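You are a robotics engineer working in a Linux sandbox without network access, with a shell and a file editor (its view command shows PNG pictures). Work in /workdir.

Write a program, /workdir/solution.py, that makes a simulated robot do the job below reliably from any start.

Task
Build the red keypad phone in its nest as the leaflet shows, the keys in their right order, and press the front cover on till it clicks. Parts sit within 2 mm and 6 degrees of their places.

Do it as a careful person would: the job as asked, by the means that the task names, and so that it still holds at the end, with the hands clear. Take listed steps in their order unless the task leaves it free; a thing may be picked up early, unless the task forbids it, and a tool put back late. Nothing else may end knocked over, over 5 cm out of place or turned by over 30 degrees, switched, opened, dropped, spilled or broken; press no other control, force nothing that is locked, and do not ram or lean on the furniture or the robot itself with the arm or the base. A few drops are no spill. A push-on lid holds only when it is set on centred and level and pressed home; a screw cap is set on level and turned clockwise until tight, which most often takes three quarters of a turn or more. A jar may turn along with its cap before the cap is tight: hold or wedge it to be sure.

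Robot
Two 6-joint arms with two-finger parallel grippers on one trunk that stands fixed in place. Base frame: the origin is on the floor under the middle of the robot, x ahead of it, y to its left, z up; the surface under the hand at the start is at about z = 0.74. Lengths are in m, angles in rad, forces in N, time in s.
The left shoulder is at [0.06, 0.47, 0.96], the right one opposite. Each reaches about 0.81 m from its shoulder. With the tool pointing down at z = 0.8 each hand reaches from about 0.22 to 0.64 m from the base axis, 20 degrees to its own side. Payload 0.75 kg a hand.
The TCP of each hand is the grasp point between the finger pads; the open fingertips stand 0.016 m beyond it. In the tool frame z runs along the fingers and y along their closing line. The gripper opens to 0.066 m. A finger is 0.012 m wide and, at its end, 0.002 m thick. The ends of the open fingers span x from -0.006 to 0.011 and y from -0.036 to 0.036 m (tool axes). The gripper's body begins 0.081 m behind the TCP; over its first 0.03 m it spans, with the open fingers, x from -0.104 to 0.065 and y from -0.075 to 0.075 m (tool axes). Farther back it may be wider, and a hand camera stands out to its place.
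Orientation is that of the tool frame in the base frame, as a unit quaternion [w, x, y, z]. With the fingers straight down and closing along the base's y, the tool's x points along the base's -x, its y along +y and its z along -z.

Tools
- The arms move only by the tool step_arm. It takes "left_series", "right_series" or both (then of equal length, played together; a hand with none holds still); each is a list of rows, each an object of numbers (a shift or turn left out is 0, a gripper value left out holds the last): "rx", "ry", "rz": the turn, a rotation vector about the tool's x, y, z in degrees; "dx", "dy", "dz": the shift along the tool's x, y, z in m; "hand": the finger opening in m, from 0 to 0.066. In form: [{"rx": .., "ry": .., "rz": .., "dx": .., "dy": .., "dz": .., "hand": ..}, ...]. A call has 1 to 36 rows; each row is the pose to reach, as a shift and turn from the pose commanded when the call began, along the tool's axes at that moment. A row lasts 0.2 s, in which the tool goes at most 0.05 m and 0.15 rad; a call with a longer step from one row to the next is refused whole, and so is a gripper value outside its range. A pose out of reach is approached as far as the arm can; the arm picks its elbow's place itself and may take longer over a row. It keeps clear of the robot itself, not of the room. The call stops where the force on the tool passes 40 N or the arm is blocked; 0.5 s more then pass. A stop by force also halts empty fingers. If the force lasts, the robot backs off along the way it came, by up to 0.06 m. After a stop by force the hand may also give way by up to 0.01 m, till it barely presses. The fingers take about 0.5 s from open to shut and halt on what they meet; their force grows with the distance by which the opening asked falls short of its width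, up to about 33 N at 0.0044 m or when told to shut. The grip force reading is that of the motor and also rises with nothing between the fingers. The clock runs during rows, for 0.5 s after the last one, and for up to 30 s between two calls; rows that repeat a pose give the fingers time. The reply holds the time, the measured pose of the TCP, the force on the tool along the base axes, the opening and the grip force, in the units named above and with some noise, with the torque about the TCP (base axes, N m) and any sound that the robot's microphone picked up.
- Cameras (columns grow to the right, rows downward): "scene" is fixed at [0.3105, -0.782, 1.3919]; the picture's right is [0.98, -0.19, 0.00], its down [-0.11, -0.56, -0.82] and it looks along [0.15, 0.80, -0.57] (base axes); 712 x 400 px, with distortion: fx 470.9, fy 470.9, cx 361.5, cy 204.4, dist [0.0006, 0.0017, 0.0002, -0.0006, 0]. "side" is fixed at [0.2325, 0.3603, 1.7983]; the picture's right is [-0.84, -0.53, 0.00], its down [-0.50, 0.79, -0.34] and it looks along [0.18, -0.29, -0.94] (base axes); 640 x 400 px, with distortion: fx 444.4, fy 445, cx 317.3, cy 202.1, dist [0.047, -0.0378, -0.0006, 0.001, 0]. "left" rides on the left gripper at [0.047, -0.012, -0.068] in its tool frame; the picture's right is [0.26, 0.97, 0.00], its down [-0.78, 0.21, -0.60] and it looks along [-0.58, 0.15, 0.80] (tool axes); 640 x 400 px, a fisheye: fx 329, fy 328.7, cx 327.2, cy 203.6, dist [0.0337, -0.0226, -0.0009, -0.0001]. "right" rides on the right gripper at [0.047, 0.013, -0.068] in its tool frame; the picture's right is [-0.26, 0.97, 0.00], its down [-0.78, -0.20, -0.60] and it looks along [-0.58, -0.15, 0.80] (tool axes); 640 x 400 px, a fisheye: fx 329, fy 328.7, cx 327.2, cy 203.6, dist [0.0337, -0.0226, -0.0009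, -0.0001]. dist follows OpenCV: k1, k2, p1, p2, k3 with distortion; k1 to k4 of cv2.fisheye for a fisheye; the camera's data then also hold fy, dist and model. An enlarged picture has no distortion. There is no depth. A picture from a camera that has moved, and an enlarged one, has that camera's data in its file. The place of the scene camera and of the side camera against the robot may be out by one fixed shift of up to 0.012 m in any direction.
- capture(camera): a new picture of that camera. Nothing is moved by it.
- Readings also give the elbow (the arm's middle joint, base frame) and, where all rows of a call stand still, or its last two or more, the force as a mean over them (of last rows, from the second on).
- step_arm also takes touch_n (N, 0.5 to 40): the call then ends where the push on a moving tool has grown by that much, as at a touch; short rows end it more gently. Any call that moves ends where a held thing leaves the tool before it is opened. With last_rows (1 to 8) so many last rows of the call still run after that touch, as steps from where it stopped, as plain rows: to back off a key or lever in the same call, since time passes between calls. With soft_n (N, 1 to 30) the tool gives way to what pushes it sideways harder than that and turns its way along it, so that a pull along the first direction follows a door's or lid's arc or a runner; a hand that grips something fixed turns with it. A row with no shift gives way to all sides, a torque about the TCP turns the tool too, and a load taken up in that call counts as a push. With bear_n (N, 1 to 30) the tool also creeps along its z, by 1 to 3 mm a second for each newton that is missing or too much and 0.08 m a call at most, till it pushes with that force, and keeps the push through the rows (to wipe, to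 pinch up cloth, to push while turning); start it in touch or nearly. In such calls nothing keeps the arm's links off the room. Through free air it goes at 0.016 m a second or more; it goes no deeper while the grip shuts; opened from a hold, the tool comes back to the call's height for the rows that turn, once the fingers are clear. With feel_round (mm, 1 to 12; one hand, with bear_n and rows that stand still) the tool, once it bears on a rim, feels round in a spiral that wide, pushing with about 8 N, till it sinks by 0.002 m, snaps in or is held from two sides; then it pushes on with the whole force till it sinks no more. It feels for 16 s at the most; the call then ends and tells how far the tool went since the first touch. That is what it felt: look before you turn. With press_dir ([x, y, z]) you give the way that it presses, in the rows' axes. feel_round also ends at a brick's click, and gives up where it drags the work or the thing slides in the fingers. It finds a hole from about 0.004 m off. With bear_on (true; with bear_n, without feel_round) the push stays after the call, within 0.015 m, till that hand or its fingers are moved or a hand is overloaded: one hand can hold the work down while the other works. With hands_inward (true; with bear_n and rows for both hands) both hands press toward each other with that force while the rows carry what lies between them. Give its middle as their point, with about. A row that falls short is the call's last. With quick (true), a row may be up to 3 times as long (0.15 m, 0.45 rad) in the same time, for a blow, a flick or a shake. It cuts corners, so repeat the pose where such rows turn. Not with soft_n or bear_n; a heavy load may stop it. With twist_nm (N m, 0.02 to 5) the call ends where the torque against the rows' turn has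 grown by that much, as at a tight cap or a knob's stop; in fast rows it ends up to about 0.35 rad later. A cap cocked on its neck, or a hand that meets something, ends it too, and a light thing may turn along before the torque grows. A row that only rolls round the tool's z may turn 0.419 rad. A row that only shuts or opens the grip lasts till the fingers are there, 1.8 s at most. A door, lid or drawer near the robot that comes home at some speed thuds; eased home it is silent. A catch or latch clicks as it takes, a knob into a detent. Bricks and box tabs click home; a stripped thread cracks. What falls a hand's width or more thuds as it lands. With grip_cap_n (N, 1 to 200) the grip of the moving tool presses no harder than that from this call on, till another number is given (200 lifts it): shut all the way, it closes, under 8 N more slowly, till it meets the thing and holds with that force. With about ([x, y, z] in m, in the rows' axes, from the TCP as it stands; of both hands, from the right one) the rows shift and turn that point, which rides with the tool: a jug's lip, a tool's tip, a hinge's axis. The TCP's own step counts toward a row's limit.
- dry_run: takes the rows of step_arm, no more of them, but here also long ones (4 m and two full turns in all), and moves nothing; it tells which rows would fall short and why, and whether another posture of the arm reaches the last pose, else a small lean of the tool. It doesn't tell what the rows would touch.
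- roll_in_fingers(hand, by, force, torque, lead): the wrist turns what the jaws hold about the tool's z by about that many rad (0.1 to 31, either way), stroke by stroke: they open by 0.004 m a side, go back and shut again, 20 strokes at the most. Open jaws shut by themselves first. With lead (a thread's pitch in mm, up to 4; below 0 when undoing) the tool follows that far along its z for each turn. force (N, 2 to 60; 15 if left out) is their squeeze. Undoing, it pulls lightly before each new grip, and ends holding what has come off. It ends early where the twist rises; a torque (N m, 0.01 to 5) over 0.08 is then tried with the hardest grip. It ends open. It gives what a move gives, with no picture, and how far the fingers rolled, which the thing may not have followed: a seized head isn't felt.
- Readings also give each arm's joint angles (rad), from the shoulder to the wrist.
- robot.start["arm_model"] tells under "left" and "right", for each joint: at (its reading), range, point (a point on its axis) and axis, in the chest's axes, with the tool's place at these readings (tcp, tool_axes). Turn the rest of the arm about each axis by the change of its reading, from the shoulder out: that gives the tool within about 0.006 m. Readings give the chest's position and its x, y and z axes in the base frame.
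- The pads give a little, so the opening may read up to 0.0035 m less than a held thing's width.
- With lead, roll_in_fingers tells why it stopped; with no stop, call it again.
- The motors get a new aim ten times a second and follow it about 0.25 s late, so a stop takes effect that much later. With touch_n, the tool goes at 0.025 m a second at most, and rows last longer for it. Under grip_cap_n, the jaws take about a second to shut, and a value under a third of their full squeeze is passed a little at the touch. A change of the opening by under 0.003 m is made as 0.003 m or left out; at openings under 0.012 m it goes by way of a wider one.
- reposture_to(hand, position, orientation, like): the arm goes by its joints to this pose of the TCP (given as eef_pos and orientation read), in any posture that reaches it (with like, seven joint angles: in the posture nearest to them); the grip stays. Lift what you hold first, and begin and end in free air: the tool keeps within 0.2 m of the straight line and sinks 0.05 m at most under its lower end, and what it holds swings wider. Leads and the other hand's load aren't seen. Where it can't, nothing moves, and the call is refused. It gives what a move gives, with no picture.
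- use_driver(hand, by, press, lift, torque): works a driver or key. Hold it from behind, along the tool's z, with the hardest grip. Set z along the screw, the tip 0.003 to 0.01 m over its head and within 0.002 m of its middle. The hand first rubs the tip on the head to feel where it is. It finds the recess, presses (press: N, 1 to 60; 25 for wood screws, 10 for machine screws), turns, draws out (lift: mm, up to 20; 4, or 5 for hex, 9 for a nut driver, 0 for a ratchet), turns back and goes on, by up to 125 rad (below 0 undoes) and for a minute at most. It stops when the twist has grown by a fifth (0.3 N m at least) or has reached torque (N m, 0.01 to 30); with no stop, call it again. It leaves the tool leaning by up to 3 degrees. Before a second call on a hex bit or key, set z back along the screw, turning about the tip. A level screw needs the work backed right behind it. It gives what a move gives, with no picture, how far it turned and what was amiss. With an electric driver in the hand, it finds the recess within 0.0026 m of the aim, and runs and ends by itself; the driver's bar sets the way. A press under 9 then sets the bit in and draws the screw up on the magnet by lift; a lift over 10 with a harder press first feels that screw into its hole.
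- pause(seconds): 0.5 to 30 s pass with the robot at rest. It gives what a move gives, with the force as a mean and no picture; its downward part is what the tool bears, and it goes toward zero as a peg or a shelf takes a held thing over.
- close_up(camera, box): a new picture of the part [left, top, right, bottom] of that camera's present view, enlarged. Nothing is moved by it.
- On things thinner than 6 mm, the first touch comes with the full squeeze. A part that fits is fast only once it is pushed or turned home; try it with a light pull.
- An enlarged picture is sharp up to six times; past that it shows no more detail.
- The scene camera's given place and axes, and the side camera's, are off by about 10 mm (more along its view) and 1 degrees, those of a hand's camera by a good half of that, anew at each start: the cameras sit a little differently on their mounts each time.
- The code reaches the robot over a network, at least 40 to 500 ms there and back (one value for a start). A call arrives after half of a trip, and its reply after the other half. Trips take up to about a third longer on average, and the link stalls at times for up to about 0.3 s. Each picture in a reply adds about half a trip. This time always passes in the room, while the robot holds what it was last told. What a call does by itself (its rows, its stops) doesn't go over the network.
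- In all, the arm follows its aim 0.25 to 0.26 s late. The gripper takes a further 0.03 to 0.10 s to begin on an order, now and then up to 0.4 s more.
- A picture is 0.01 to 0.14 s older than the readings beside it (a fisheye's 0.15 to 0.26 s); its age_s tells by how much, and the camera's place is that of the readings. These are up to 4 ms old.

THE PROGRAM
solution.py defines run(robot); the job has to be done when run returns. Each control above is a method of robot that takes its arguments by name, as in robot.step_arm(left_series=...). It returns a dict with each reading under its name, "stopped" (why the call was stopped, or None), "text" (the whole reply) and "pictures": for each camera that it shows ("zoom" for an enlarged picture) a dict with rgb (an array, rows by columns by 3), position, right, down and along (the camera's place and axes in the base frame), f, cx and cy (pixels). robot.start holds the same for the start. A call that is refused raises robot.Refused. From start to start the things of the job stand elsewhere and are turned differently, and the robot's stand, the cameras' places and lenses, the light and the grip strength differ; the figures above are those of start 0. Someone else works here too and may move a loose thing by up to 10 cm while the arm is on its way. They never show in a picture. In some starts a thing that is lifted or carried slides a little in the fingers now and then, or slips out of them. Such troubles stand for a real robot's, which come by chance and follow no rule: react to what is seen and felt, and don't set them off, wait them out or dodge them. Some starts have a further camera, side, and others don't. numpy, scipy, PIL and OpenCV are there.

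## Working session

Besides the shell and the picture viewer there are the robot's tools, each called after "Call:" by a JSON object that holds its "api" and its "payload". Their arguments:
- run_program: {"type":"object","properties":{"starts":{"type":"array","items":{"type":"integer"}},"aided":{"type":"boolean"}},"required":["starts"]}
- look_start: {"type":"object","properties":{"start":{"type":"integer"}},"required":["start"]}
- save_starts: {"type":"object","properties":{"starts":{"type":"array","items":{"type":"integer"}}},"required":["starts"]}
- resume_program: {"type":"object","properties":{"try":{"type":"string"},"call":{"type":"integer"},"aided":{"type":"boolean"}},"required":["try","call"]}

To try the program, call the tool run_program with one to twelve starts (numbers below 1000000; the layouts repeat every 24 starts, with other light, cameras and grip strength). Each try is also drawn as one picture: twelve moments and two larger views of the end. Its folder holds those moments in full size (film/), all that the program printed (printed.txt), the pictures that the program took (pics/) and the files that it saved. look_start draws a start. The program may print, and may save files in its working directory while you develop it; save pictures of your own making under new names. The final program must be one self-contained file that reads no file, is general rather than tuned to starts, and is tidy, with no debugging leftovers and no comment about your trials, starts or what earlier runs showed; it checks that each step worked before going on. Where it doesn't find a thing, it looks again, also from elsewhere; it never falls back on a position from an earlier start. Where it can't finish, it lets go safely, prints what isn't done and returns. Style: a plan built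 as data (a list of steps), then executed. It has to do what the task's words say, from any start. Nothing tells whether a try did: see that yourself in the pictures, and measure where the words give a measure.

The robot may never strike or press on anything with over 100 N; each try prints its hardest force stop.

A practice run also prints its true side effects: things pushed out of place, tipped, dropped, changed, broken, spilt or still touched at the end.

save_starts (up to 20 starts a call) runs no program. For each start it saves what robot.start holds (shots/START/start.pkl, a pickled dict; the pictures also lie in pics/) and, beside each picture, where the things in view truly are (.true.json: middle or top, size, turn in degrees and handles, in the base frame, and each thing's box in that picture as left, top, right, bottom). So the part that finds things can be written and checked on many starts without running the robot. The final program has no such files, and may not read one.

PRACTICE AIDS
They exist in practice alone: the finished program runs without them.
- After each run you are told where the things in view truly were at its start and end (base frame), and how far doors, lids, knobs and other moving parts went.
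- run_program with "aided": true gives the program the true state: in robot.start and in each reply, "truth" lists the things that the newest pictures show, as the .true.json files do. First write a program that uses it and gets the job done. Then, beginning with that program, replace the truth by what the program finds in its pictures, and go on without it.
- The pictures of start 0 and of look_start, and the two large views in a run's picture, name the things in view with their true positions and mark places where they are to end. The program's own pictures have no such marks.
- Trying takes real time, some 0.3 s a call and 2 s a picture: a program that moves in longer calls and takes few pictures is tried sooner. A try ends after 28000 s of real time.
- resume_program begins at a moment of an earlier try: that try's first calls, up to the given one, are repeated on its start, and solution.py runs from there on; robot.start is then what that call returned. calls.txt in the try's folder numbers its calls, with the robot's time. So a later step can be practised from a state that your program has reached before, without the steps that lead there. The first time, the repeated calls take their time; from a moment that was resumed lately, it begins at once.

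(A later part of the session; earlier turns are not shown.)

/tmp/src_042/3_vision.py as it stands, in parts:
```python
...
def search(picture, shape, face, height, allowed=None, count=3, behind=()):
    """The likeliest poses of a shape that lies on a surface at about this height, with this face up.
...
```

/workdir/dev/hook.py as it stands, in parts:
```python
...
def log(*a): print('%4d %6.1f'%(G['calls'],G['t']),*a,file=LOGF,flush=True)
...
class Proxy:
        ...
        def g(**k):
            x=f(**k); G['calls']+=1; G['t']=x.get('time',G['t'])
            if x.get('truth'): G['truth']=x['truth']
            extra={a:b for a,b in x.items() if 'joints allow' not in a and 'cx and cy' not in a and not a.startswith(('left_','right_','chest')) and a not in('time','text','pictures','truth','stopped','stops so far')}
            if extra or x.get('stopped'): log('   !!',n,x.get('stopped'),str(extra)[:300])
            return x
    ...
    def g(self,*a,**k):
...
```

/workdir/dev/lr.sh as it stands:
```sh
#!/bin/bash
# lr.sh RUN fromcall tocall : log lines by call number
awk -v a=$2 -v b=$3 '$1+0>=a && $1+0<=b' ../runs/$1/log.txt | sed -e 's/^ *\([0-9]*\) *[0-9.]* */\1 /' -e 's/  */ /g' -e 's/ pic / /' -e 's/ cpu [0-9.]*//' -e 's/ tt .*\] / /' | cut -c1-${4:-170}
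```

```bash
cd /workdir; cat src/5_finding.py; grep -n -i -B1 -A12 'motor' src/2_models.py | head -120
```

```text
# ---------------------------------------------------------------- finding parts

DIGIT_ROWS = tuple(name for name in SHAPES if name.startswith("row "))
ROUND = ("motor",)
SYMMETRY = {"motor": 360, "speaker": 2, "earpiece": 2}
LEAST_SCORE = 0.42
LEAST_LIKENESS = {"back shell": 0.35, "key frame": 0.25, "motor": 0.55, "display": 0.3}
TINY, SMALL, MIDDLING = 0.015, 0.025, 0.035


def family_of(name):
    """The parts that look like this one but for their print."""
    return {other: SHAPES[other] for other in (DIGIT_ROWS if name in DIGIT_ROWS else [name])}


def faces_of(name):
    """The faces that a part is looked for with on top: a small one may have fallen any way."""
    return list(FACES) if SHAPES[name].radius < MIDDLING else ["top"]


def face_up(place):
    return max(FACES, key=lambda face: place[2, :3] @ FACES[face][2])


def resting(shape, rotation, spot):
    """The pose of a shape that is turned so and touches a surface at this spot."""
    corners = (shape.corners - shape.middle) @ rotation.T
    return pose(rotation, spot - UP * corners[:, 2].min() - rotation @ shape.middle)


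def middle_of(name, estimate):
    return carry(estimate.pose, SHAPES[name].middle)


def squared_up(name, estimate, like):
    """Of the poses in which a symmetric part looks the same, the one that is turned most like another."""
    step = 2 * np.pi / SYMMETRY.get(name, 1)
    spin = about_z(np.round(yaw_of(inverse(estimate.pose) @ like) / step) * step)
    both = np.kron(np.eye(2), spin)
    return Estimate(estimate.pose @ pose(spin), both.T @ estimate.covariance @ both, estimate.score)


def on_a_face(name, estimate):
    """The same estimate, but a round part that stands on its rim is spun till its x axis is level."""
    x, y, z = estimate.pose[2, :3]
    if name not in ROUND or abs(z) > 0.7:
        return estimate
    return squared_up(name, estimate, estimate.pose @ pose(about_z(np.arctan2(-x, y))))


def shows_top(picture, estimate):
    return unit(carry(inverse(estimate.pose), picture.camera[:3, 3]))[2] > 0.35


def conviction(picture, name, estimate):
    """How well a picture bears out a part, from 0 to 1."""
    shape = SHAPES[name]
    if estimate.score < LEAST_SCORE:
        return 0.0
    if shows_top(picture, estimate):
        alike, least = likeness(picture, shape, estimate.pose), LEAST_LIKENESS.get(name, 0.65)
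    elif shape.radius > SMALL and abs(estimate.pose[2, 2]) < 0.3:
        alike, least = likeness(picture, shape, estimate.pose), 0.7
    else:
        alike, least = standing_out(picture, shape, estimate.pose), max(0.5, 0.33 / estimate.score)
    return estimate.score * alike if alike > least else 0.0


def rests_near(name, estimate, height):
    return -0.014 < carry(estimate.pose, SHAPES[name].corners)[:, 2].min() - height < 0.035


def sightings_in(pictures, family, face, height, allowed, behind):
    """The convincing sightings of a family's members, as (conviction, name, estimate)."""
    shape = next(iter(family.values()))
    guesses = [(guess, picture) for picture in pictures
               for guess in search(picture, shape, face, height + 0.004, allowed, 2 + len(family), behind)]
    sightings = []
    for guess, picture in sorted(guesses, key=lambda pair: -pair[0].score)[:6 + 5 * len(family)]:
        name, seen = recognise(picture, family, guess, behind)
        if rests_near(name, seen, height) and allowed(middle_of(name, seen)):
            sightings.append((conviction(picture, name, seen), name, seen))
    return [sighting for sighting in sightings if sighting[0] > 0]


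def find_parts(pictures, names, known, table, phone=()):
    """For each of the named parts that the pictures seem to show, where it may be, the likeliest place first.

    The nest is searched too if it is given, as a list of one (shape, pose) pair.
    """
    found = {}
    for upright, name in itertools.product((True, False), sorted(names, key=lambda name: -SHAPES[name].radius)):
        if name in found:
            continue
        others = {**known, **{other: places[0] for other, places in found.items() if face_up(places[0].pose) == "top"}}
        taken = [(SHAPES[other], seen.pose) for other, seen in others.items()]
        allowed = table.may_hold(SHAPES[name], taken, bool(phone))
        family = family_of(name) if upright else {name: SHAPES[name]}
        sightings = [sighting for face in faces_of(name) if (face == "top") == upright
                     for sighting in sightings_in(pictures, family, face, table.height, allowed, phone)]
        for _, member, seen in sorted(sightings, key=lambda sighting: -sighting[0]):
            if member in names and all(np.linalg.norm((seen.pose - other.pose)[:2, 3]) > 0.015
                                       for other in found.get(member, ())):
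                found.setdefault(member, []).append(seen)
    return found


def tilted_variants(name, guess):
    """A guess, and for a small part the same one leaning steeply to each side."""
    middle = SHAPES[name].middle
    axes = [guess.pose[:3, :3].T @ axis for axis in (guess.pose[:3, 0], np.cross(UP, guess.pose[:3, 0]))]
    leans = [turn(axis * angle) for axis in axes for angle in (-45 * DEG, 45 * DEG) if SHAPES[name].radius < SMALL]
    return [guess] + [Estimate(guess.pose @ turned_about(middle, lean), spread(3 * MM, 15 * DEG)) for lean in leans]


def in_both(pictures, name, guess, behind):
    """A part as two pictures from different sides show it: (conviction, name, estimate)."""
    first, second = pictures
    name, seen = recognise(first, family_of(name), guess, behind)
    if seen.score < LEAST_SCORE:
        return 0.0, name, seen
    shape, ray = SHAPES[name], unit(seen.pose[:3, 3] - first.camera[:3, 3])
    other = max((fit(second, shape, Estimate(shifted(seen.pose, ray * depth * MM), spread(4 * MM, 6 * DEG)), behind)
                 for depth in ((0, -4, 4) if shape.radius < SMALL else (0,))), key=lambda estimate: estimate.score)
    both = fused(seen, other)
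    near = Estimate(both.pose, spread(0.5 * MM, DEG))
    checks = [(picture, fit(picture, shape, near, behind)) for picture in pictures]
    (least, poorer), (most, better) = sorted(((conviction(check[0], name, check[1]), check) for check in checks),
                                             key=lambda pair: pair[0])
    one_will_do = shows_top(*better) and poorer[1].score > 0.6 * LEAST_SCORE
    return max(least, one_will_do * most / 2), name, both


def study(pictures, name, guess, height, behind=()):
    """The best account of what lies near a guess, from two close pictures."""
    centre, shape = middle_of(name, guess), SHAPES[name]
    ground, orders = max(centre[2] - shape.middle[2], height), (pictures, pictures[::-1])

    def best_of(guesses, order):
        return max([best] + [in_both(order, name, each, behind) for each in guesses], key=lambda account: account[0])

    best = 0.0, name, guess
    for order in orders:
        best = best_of([guess], order)
    for face, order in itertools.product(faces_of(name), orders):
        if best[0] > 0.4 and tilt_of(best[2].pose) < 35 * DEG:
            break
        for other in search(order[0], shape, face, ground, lambda points: np.hypot(*(points - centre).T[:2]) < 0.025,
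                            1, behind):
            best = best_of(tilted_variants(name, other), order)
    for order in orders if shape.radius < TINY and best[0] < 0.2 else ():
        best = best_of([Estimate(resting(shape, about_z(yaw) @ FACES[face], np.append(centre[:2], ground)),
                                 spread(3 * MM, 15 * DEG))
                        for face in ("near side", "foot") for yaw in np.arange(0, 180, 30) * DEG], order)
    return best
271-    "back shell": shell_shape(),
272:    "motor": capped_shape((10, 10, 5), "white", disc(9.6, count=24), "blue", disc(7.56, count=24), 0.25),
273-    "speaker": capped_shape((20, 14, 5), "dark", rect(19.65, 13.8, radius=3), "white", rect(15.1, 9, radius=3)),
274-    "battery": battery_shape(),
275-    "board": board_shape(),
276-    "earpiece": capped_shape((14, 6, 3.5), "dark", rect(13.6, 5.7, radius=1), "yellow", rect(12.7, 4.9, radius=0.6)),
277-    "display": display_shape(),
278-    "key frame": frame_shape(),
279-    "call row": row_shape(("call", "OK", "end")),
280-    "row 123": row_shape("123"),
281-    "row 456": row_shape("456"),
282-    "row 789": row_shape("789"),
283-    "row *0#": row_shape("*0#"),
284-    "front cover": cover_shape()}
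```

```bash
cd /workdir/dev; cat m2.py; python m2.py 043 2>&1 | head -50; ./lr.sh 043_start60 425 490 200 | grep -v settle | head -50
```

```text
import glob,re,sys
for f in sorted(glob.glob('../runs/%s*/log.txt'%sys.argv[1])):
    L=open(f).read().split('\n'); held=rel=None
    for l in L:
        if 'as held' in l: held=re.sub(r'\s+',' ',l.split('as held')[1]); rel=None
        if 'RELEASE' in l and held and '>seat' in held: rel=l.split('RELEASE')[1]
        if 'inspect motor' in l and rel:
            m=re.search(r'\|y\S+ t(\S+)\]',l); o=re.search(r'off \(([^|]*)',l)
            print(f.split('/')[2][9:],l.split()[0],'t%.0f'%float(m.group(1)),o and o.group(1),'|',re.search(r'lean.*?\]',held).group(0),held.split('room')[-1][:5],'|',rel)
            held=rel=None
48 272 t2 -0.65 0.48 -0.36 | lean30 tip[1.8 1.2 4.5]  0.7 |  soft False off (-0.40 -1.04 2.91|-0.0 -0.5 -0.2) open 8.8
49 234 t1 0.01 0.61 -0.46 | lean30 tip[0.3 0.3 3.7]  -0.1 |  soft False off (-0.37 0.32 2.56|4.4 0.6 -0.2) open 8.8
50 218 t2 0.09 0.03 -0.41 | lean30 tip[0.8 0.7 3.4]  0.2 |  soft False off (0.16 0.07 2.67|4.4 -0.4 -0.1) open 8.6
51 227 t2 -0.56 -0.45 -0.40 | lean35 tip[1. 0.8 5.2]  1.0 |  soft False off (-0.09 -0.16 2.41|-0.4 -0.6 -0.2) open 8.5
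52 256 t2 -0.46 0.39 -0.25 | lean25 tip[0.5 0.4 2.3]  -1.0 |  soft False off (0.44 -0.72 3.55|0.1 0.2 -0.1) open 8.6
52 385 t2 -0.38 0.20 -0.35 | lean-25 tip[0.5 0.5 2.6]  0.6 |  soft True off (-0.95 -0.18 2.90|-0.5 -0.6 -0.3) open 8.6
52 466 t175 -16.85 19.30 4.58 | lean30 tip[0.2 0.2 3.7]  1.3 |  soft True off (1.33 0.60 1.25|0.1 -0.2 0.1) open 0.0
53 228 t1 0.16 -0.10 -0.37 | lean20 tip[0.7 0.9 4. ]  2.1 |  soft False off (0.36 0.50 3.36|-0.1 0.1 0.0) open 8.6
53 924 t1 -0.58 -0.40 -0.42 | lean25 tip[2.9 1. 5.1]  1.7 |  soft False off (-0.77 -0.02 2.81|-0.5 -0.7 -0.2) open 8.8
54 222 t1 -0.18 0.21 -0.30 | lean35 tip[2.4 1.6 5.4]  1.1 |  soft False off (-0.59 -0.20 3.68|-0.2 0.4 -0.3) open 8.7
55 256 t2 -0.07 0.06 -0.38 | lean30 tip[1.2 0.9 4.1]  1.0 |  soft False off (-0.21 0.09 2.22|4.4 -0.3 0.1) open 8.9
56 213 t1 None | lean35 tip[1.5 1. 5.2]  0.9 |  soft False off (-86.54 -3.74 -10.99|-0.8 -0.7 -2.3) open 0.0
56 272 t2 0.27 -0.01 -0.40 | lean40 tip[0.5 2.3 6.3]  1.6 |  soft False off (-0.09 -0.16 2.08|-0.1 -0.3 -0.1) open 8.6
58 240 t2 -0.31 -0.47 -0.38 | lean35 tip[1.3 0.9 4.3]  0.8 |  soft False off (-0.50 0.10 2.91|4.5 -0.7 -0.4) open 8.6
60 228 t2 0.45 -0.25 -0.35 | lean35 tip[2.4 1.6 5.4]  1.9 |  soft False off (-0.01 -0.79 2.92|0.4 0.8 -0.4) open 8.7
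60 300 t2 -0.47 0.36 -0.33 | lean35 tip[1.7 1.1 4.7]  1.3 |  soft True off (-0.41 -1.21 2.20|5.0 0.7 0.0) open 8.1
60 478 t115 0.48 0.97 5.15 | lean35 tip[-0.8 0.5 5.2]  1.6 |  soft False off (0.54 -0.24 1.70|4.6 0.4 -0.1) open 9.0
70 213 t1 0.10 -0.49 -0.46 | lean30 tip[1.5 1.1 4.1]  1.2 |  soft False off (-1.13 -0.57 1.98|4.3 -0.1 0.0) open 8.7
426 KICK soft True open 8.7 drop 3.9 along -2.41 across 0.14 scores 0.94 0.88 tilt 0.7 88 T[346 24 740|y-71 t0]
427 grip 18.2 -> 18.8 F 0.0
429 ===== 1 motor (
435 inspect motor True 90 [349.1 18.1 738.8|y-29.9 t3.0] 0.86 T[346 24 740|y-71 t0]
435 plan r>seat c7.7 w10 o20 lean35 tip[-1.7 1. 4.9] tool tilt 38 [572.6 6.1 751.6|y-90.6 t4.7]
435 > pick
440 see 91 [348.9 20.6 738.6|y-30.4 t2.3] 0.97 d (-1.40 2.11 -0.22|-3.1 -1.5 -0.4) T[346 24 740|y-71 t0]
450 grip 0.0 -> 8.7 F 11.6
453 see 92 [345.6 19.1 765.3|y-30.1 t2.2] 0.97 d (-0.68 0.34 0.14|-0.0 -0.1 -0.0) T[342 23 766|y-64 t1]
453 as held r>seat c3.6 w10 o66 lean35 tip[-0.8 0.5 5.2] tool tilt 38 [572.6 6.1 751.6|y-90.6 t4.7] room 1.6
453 > put_in_seat
457 phone 93 (0.54 -0.44 0.02|-0.1 0.4 -0.3) 0.70 0.79 part off (-0.63 -0.32 8.78|4.2 -0.6 0.4) h0.86 T[568 13 761|y-125 t6]
465 phone 94 (0.79 -0.72 -0.02|0.1 0.4 -0.0) 0.63 0.79 part off (-0.83 0.07 1.45|4.4 0.2 -0.1) h0.96 MOVED(-0.15 -0.13 0.05|0.0 0.0 0.0) T[568 13 753|y-125 t6]
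467 RELEASE soft False off (0.54 -0.24 1.70|4.6 0.4 -0.1) open 9.0
468 grip 14.0 -> 14.0 F 0.1
470 ===== 1 motor (
478 inspect motor True 96 [573.4 5.6 756.4|y-70.2 t114.8] 0.47 off (0.48 0.97 5.15|113.3 20.6 12.8) ps 0.66 0.67 T[567 12 751|y-4 t164]
478 plan r>top c28.8 w10 o14 lean65 tip[0. 0.7 0.3] tool tilt 35 [350.6 18.9 742.6|y-150.0 t30.0]
478 > pick
483 TROUBLE in sight Lost the motor is not where it was 97
483 > recover
485 ===== 1 motor (
```

```bash
cd /workdir/dev; sed -n '/^def corner_guides/,/^def battery_shape/p' ../src/2_models.py | head -70; grep -n "def " ../src/2_models.py; cat m1.py
```

```text
12:def rect(width, length, x=0.0, y=0.0, radius=0.0):
19:def span(x0, x1, y0, y1):
23:def disc(diameter, x=0.0, y=0.0, count=16):
28:def oval(x, y, half_width, half_height):
33:def stroke(numbers, width):
53:    def rings(self, height):
61:def print_on(colour, height, outline, **options):
65:def guides(colour, bottom, top, x, y, width, length, arm, chamfer, shade=1.0):
69:        def block(x0, x1, y0, y1):
81:    def __init__(self, size, slabs, lettered=False):
103:    def quads(slab, low, high):
108:def assembled(things):
112:        def moved(outline):
125:def nest_shape():
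140:def shell_shape():
157:def cover_shape():
170:def battery_shape():
179:def board_shape():
190:def display_shape():
197:def frame_shape():
234:def row_shape(keys):
247:def capped_shape(size, colour, outline, cap_colour, cap, trust=1.0):
254:def finger_section(back, side, opening, margin=0.0):
261:def fingers_shape(opening, near, far, margin=0.0):
import glob,re,sys
for f in sorted(glob.glob('../runs/0[34]*/log.txt')):
    L=open(f).read().split('\n'); on=False; held=grip=ph=st=None
    for l in L:
        if '=====' in l: on=sys.argv[1] in l
        if not on: continue
        if 'grip 0.0' in l: grip=l.split('->')[1].strip()
        if 'as held' in l: held=re.sub(r'\s+',' ',l.split('as held')[1]); ph=None
        if 'phone pic' in l: ph=l.split('part off')[1].split('h')[0]
        if 'settle' in l: st=l.split('settle')[1]
        if 'inspect' in l and held and ph and '>seat' in held:
            m=re.search(r'\|y\S+ t(\S+)\]',l); o=re.search(r'off \(([^|]*)',l)
            t=float(m.group(1))
            if t>8 or len(sys.argv)>2: print(f.split('/')[2],'t%.0f'%t,o and o.group(1),'|',grip,'|',re.search(r'lean.*?\]',held).group(0),held.split('room')[-1][:5],'|',ph.split('|')[0],re.sub(r'\s+',' ',st))
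            held=None
```

```bash
cd /workdir/dev; sed -n '61,78p;140,156p;245,268p' ../src/2_models.py; cat > m3.py <<'E'
import glob,re,sys,math
rows=[]
for f in sorted(glob.glob('../runs/0[234]*/log.txt')):
    L=open(f).read().split('\n'); on=False; held=grip=ph=st=None
    for l in L:
        if '=====' in l: on='motor' in l
        if not on: continue
        if 'grip 0.0' in l: grip=l.split('->')[1].strip()
        if 'as held' in l: held=re.sub(r'\s+',' ',l.split('as held')[1]); ph=None
        if 'phone pic' in l and 'part off' in l: ph=l.split('part off')[1].split('h')[0]
        if 'inspect' in l and held and ph and '>seat' in held:
            m=re.search(r'\|y\S+ t(\S+)\]',l)
            if not m: continue
            t=float(m.group(1)); g=re.search(r'lean(\S+) tip\[([^\]]*)\]',held); lean=float(g.group(1)); x,y,z=map(float,g.group(2).split())
            ov=5-(z-math.hypot(x,y)*math.tan(math.radians(abs(lean))))
            rows.append((ov,f.split('/')[2],t,lean,grip,ph.split('|')[0]))
            held=None
rows.sort()
for r in rows:
    if r[2]>8: print('%.1f %s t%.0f lean%.0f %s %s'%r)
import numpy as np
o=np.array([r[0] for r in rows]); b=np.array([r[2]>8 for r in rows])
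for lo,hi in((-9,0.8),(0.8,1.3),(1.3,1.8),(1.8,2.3),(2.3,9)): k=(o>=lo)&(o<hi); print(lo,hi,k.sum(),b[k].sum())
E
python m3.py
```

```text
def print_on(colour, height, outline, **options):
    return Slab(colour, height, height, np.array(outline, float), **options)


def guides(colour, bottom, top, x, y, width, length, arm, chamfer, shade=1.0):
    """The four chamfered corners of a pocket."""
    slabs, thick = [], 1.6
    for a, b in CORNERS:
        def block(x0, x1, y0, y1):
            return span(x + a * (width / 2 + x0), x + a * (width / 2 + x1),
                        y + b * (length / 2 + y0), y + b * (length / 2 + y1))
        slabs += [Slab(colour, bottom, top, block(0, thick, -arm, thick), (),
                       block(chamfer, thick, -arm, thick), shade),
                  Slab(colour, bottom, top, block(-arm, 0, 0, thick), (), block(-arm, 0, chamfer, thick), shade)]
    return slabs


class Shape:
def shell_shape():
    floor, inside = SHELL_FLOOR, rect(53.05, 121.3, radius=4.4)
    slabs = [Slab("red", 0, floor, inside, shade=0.8, trust=0),
             Slab("red", 0, SHELL_RIM, rect(56.3, 124.65, radius=6), (inside,)),
             Slab("red", 2, SHELL_RIM, span(-7, 7, 62.3, 65.7))]
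    for a in (-1, 0, 1):
        slabs += [Slab("yellow", floor, 4.6, rect(2, 2, a * 6, 8.8)),
                  print_on("red", floor, rect(14.8, 1, -10.5, 34 + a * 3.5), shade=0.4)]
    for x, y in PINS:
        slabs += [Slab("red", floor, BOARD_SEAT, disc(5.1, x, y), shade=0.9),
                  Slab("red", BOARD_SEAT, 9.9, disc(2.4, x, y, 10), trust=0.5),
                  Slab("red", 9.9, 12, disc(2.4, x, y, 10), (), disc(0.6, x, y, 10), trust=0)]
    for pocket in ((0, -18, 34.7, 50.7, 6), (-10.5, 34, 20.7, 14.7, 4), (14.5, 34, 10.7, 10.7, 4)):
        slabs += guides("red", floor, 4, *pocket, chamfer=1, shade=0.9)
    return Shape((56, 124, SHELL_RIM), slabs)




def capped_shape(size, colour, outline, cap_colour, cap, trust=1.0):
    return Shape(size, [Slab(colour, 0, size[2], outline, trust=trust), print_on(cap_colour, size[2], cap)])


UNSEEN_TIP = 1.2


def finger_section(back, side, opening, margin=0.0):
    """A finger's cross-section, so many mm behind its visible end, in the tool's x and y."""
    inner, middle = opening / MM / 2 - 0.2, TIP[0] / MM
    return span(middle - 5 - 0.368 * back - margin, middle + 5 + 0.199 * back + margin,
                side * (inner + 0.103 * back - margin), side * (inner + 1.45 + 0.448 * back + margin))


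def fingers_shape(opening, near, far, margin=0.0):
    """Both fingers in the tool's frame, between two distances behind their visible ends."""
    tip = TIP[2] / MM - UNSEEN_TIP
    return Shape((30, 60, 30), [
        Slab("dark", tip - far, tip - near + margin, finger_section(far, side, opening, margin), (),
             finger_section(near, side, opening, margin), 0.8) for side in (1, -1)])


0.4 033_start21 t13 lean35 8.8 F 17.7  (-0.83 -0.16 4.12
0.5 043_start60 t115 lean35 8.7 F 11.6  (-0.83 0.07 1.45
1.0 028_start1 t11 lean35 8.7 F 16.9  (-0.29 0.03 4.00
1.1 037_start33 t8 lean35 8.6 F 20.3  (-0.32 0.50 2.60
1.5 040_start46 t92 lean40 8.6 F 21.3  (0.22 0.29 4.32
1.6 040_start36 t92 lean40 8.7 F 19.7  (-0.89 1.15 4.60
1.8 033_start13 t12 lean30 8.7 F 17.5  (0.27 -0.21 2.76
3.4 040_start42 t15 lean24 8.7 F 17.9  (0.33 0.66 5.06
-9 0.8 7 2
0.8 1.3 13 2
1.3 1.8 33 2
1.8 2.3 20 1
2.3 9 10 1
```

```bash
cd /workdir/dev; cat x10.py; cat ed.py; cat mp.py
```

```text
LUCK=np.random.default_rng(int.from_bytes(os.urandom(4),'little')); MODE={'kick':False,'force':None}
MOVES_PER_PART=7; MOST_SURVEYS=2
_let=Handling.let_go
def let_go(h):
    a=h.arm
    if h.name=='motor' and h.lifted and h.held is not None and MODE['soft']:
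        a.grip(0.0,grip_cap_n=2)
    if h.name=='motor' and h.lifted and h.held is not None:
        log('  RELEASE soft',MODE['soft'],'off',D(h.place.seat_of('motor'),a.tool@h.held.pose),'open %.1f'%(a.opening*1e3))
    _let(h)
Handling.let_go=let_go
_table=Handling.put_on_table
def put_on_table(h,planner,target):
    if not MODE['kick'] or tilt_of(target)>5*DEG: return _table(h,planner,target)
    MODE['kick']=False; a=h.arm
    h.carry_over(target); goal=shifted(target@inverse(h.held.pose),UP*3.7*MM)
    a.slide(goal); a.settle(goal,a.load,np.array([2,2,0.7])*MM,steady=True)
    def look():
        g=h.held.moved(a.tool); return h.photo(g),g
    p,g=look(); s0=fit(p,h.shape,Estimate(g.pose,spread(1*MM,3*DEG)),(),NO_DOUBT); tool0=a.tool
    if MODE['soft']: a.grip(0.0,grip_cap_n=2)
    o=a.opening; a.grip(h.width+RELEASE); tool1=a.tool
    p,g=look(); low=shifted(s0.pose,UP*(target[2,3]-s0.pose[2,3]))
    s1=fit(p,h.shape,Estimate(low,spread(np.array([2,2,0.3])*MM,np.array([2,2,2])*DEG)),(),NO_DOUBT)
    d=tool0[:3,:3].T@((s1.pose[:3,3]-s0.pose[:3,3]-(carry(tool1,TIP)-carry(tool0,TIP)))*(1,1,0))
    log('  KICK soft',MODE['soft'],'open %.1f'%(o*1e3),'drop %.1f'%((s0.pose[2,3]-target[2,3])*1e3),'along %.2f across %.2f'%(np.hypot(d[0],d[2])*np.sign(d[0])*1e3,d[1]*1e3),'scores %.2f %.2f'%(s0.score,s1.score),'tilt %.1f'%(tilt_of(s0.pose)/DEG),'pic',G['pic'],truth('motor'))
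    h.lifted=False; _let(h)
Handling.put_on_table=put_on_table
_stag=Planner.stagings.func
def stagings(pl):
    if not hasattr(pl,'_st'):
        if MODE['force']:
            spots=[pl.seat[:3,3]] if MODE['force']=='pocket' else pl.place.table.open_spots(0.04,STAGING_NEAR+LUCK.uniform(-0.03,0.08,2),pl.others)
            pl._st=sorted([(5+LUCK.uniform(0,3),resting(pl.shape,about_z(y*DEG)@FACES[f],s)) for s in spots for y in range(0,360,30) for f in('near side','far side')],key=lambda o:o[0])
        else: pl._st=_stag(pl)
    return pl._st
Planner.stagings=property(stagings)
def run(robot):
    robot=Proxy(robot)
    try:
        w=Workplace(robot)
        for s in w.arms: w.calibrate(s)
        w.survey()
        forced=LUCK.random()<0.4; log('MODE forced',forced); k=0
        while G['t']<1350:
            MODE['soft']=bool(k%2) ; k+=1
            while 'motor' not in w.seated and G['t']<1500:
                step=next(s for s in PLAN if s.part not in w.seated)
                log('=====',PLAN.index(step),step.part,'('); Handling(w,step).advance()
            if G['t']>1350: break
            w.blamed['motor'][:]=w.blamed['motor'][-1:]; w.blamed['motor'][0]=(w.blamed['motor'][0][0],0.0)
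            seen=Estimate(w.seat_of('motor'),SEATED_DOUBT); w.unseat('motor')
            MODE['kick']=not forced; MODE['force']=forced and ('pocket','table')[k%2]; log('===== out',MODE)
            Handling(w,SEATS['motor']).move(seen,False); MODE['kick']=False; MODE['force']=None
    except Trouble as e: log('RESULT',e)
    except Exception: log(traceback.format_exc()); print(traceback.format_exc()[-600:])
    log('END cpu %.0f'%time.process_time())
def sub(path,old,new,n=1):
    path='/workdir/src/'+[f for f in __import__('os').listdir('/workdir/src') if f.startswith(str(path))][0]
    s=open(path).read(); assert s.count(old)>=1,(path,old); open(path,'w').write(s.replace(old,new) if n==0 else s.replace(old,new,n))
def between(path,a,b,new):
    path='/workdir/src/'+[f for f in __import__('os').listdir('/workdir/src') if f.startswith(str(path))][0]
    s=open(path).read(); i=s.index(a); j=s.index(b,i) if b else len(s); open(path,'w').write(s[:i]+new+s[j:])
# mp.py cols size run:pic ... (pic negative = plain; suffix z = zoom on estimate)
from lib import *
cols,size=int(sys.argv[1]),int(sys.argv[2]); ims=[];lab=[]
for a in sys.argv[3:]:
    run,ks=a.split(':'); get,M=pics(run); S=pickle.load(open('/workdir/runs/%s/seen.pkl'%run,'rb'))
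    for k in ks.split(','):
        i=abs(int(k.rstrip('z'))); p=get(i); sc=[(SHAPES.get(n,NEST),q) for j,n,q in S if j==i or (j==i+1 and M[i]['by']=='look' and M[i+1]['by']=='look')][-1:]
        sc=sc or ([(SHAPES.get(n,NEST),q) for j,n,q in S if j<i][-1:] if k[-1]=='z' else [])
        if k[-1]=='z':
            c=p.pixels(carry(sc[0][1],sc[0][0].middle)); r=int(p.scale_at(sc[0][1][:3,3])*(sc[0][0].radius*1.1+0.006)); z=size/2/r
            p=Picture(cv2.warpAffine(p.rgb,np.array([[z,0,size/2-z*c[0]],[0,z,size/2-z*c[1]]]),(size,size),flags=cv2.INTER_CUBIC),p.focal*z,(p.centre-c)*z+size/2,p.camera,p.hiding)
        if k[0]=='-': sc=[]
        if not sc: p.hiding=()
        ims.append(draw(p,sc,size)); lab.append('%s %d %s'%(run.split('start')[1],i,M[i]['by']))
sheet(ims,cols,lab)
```

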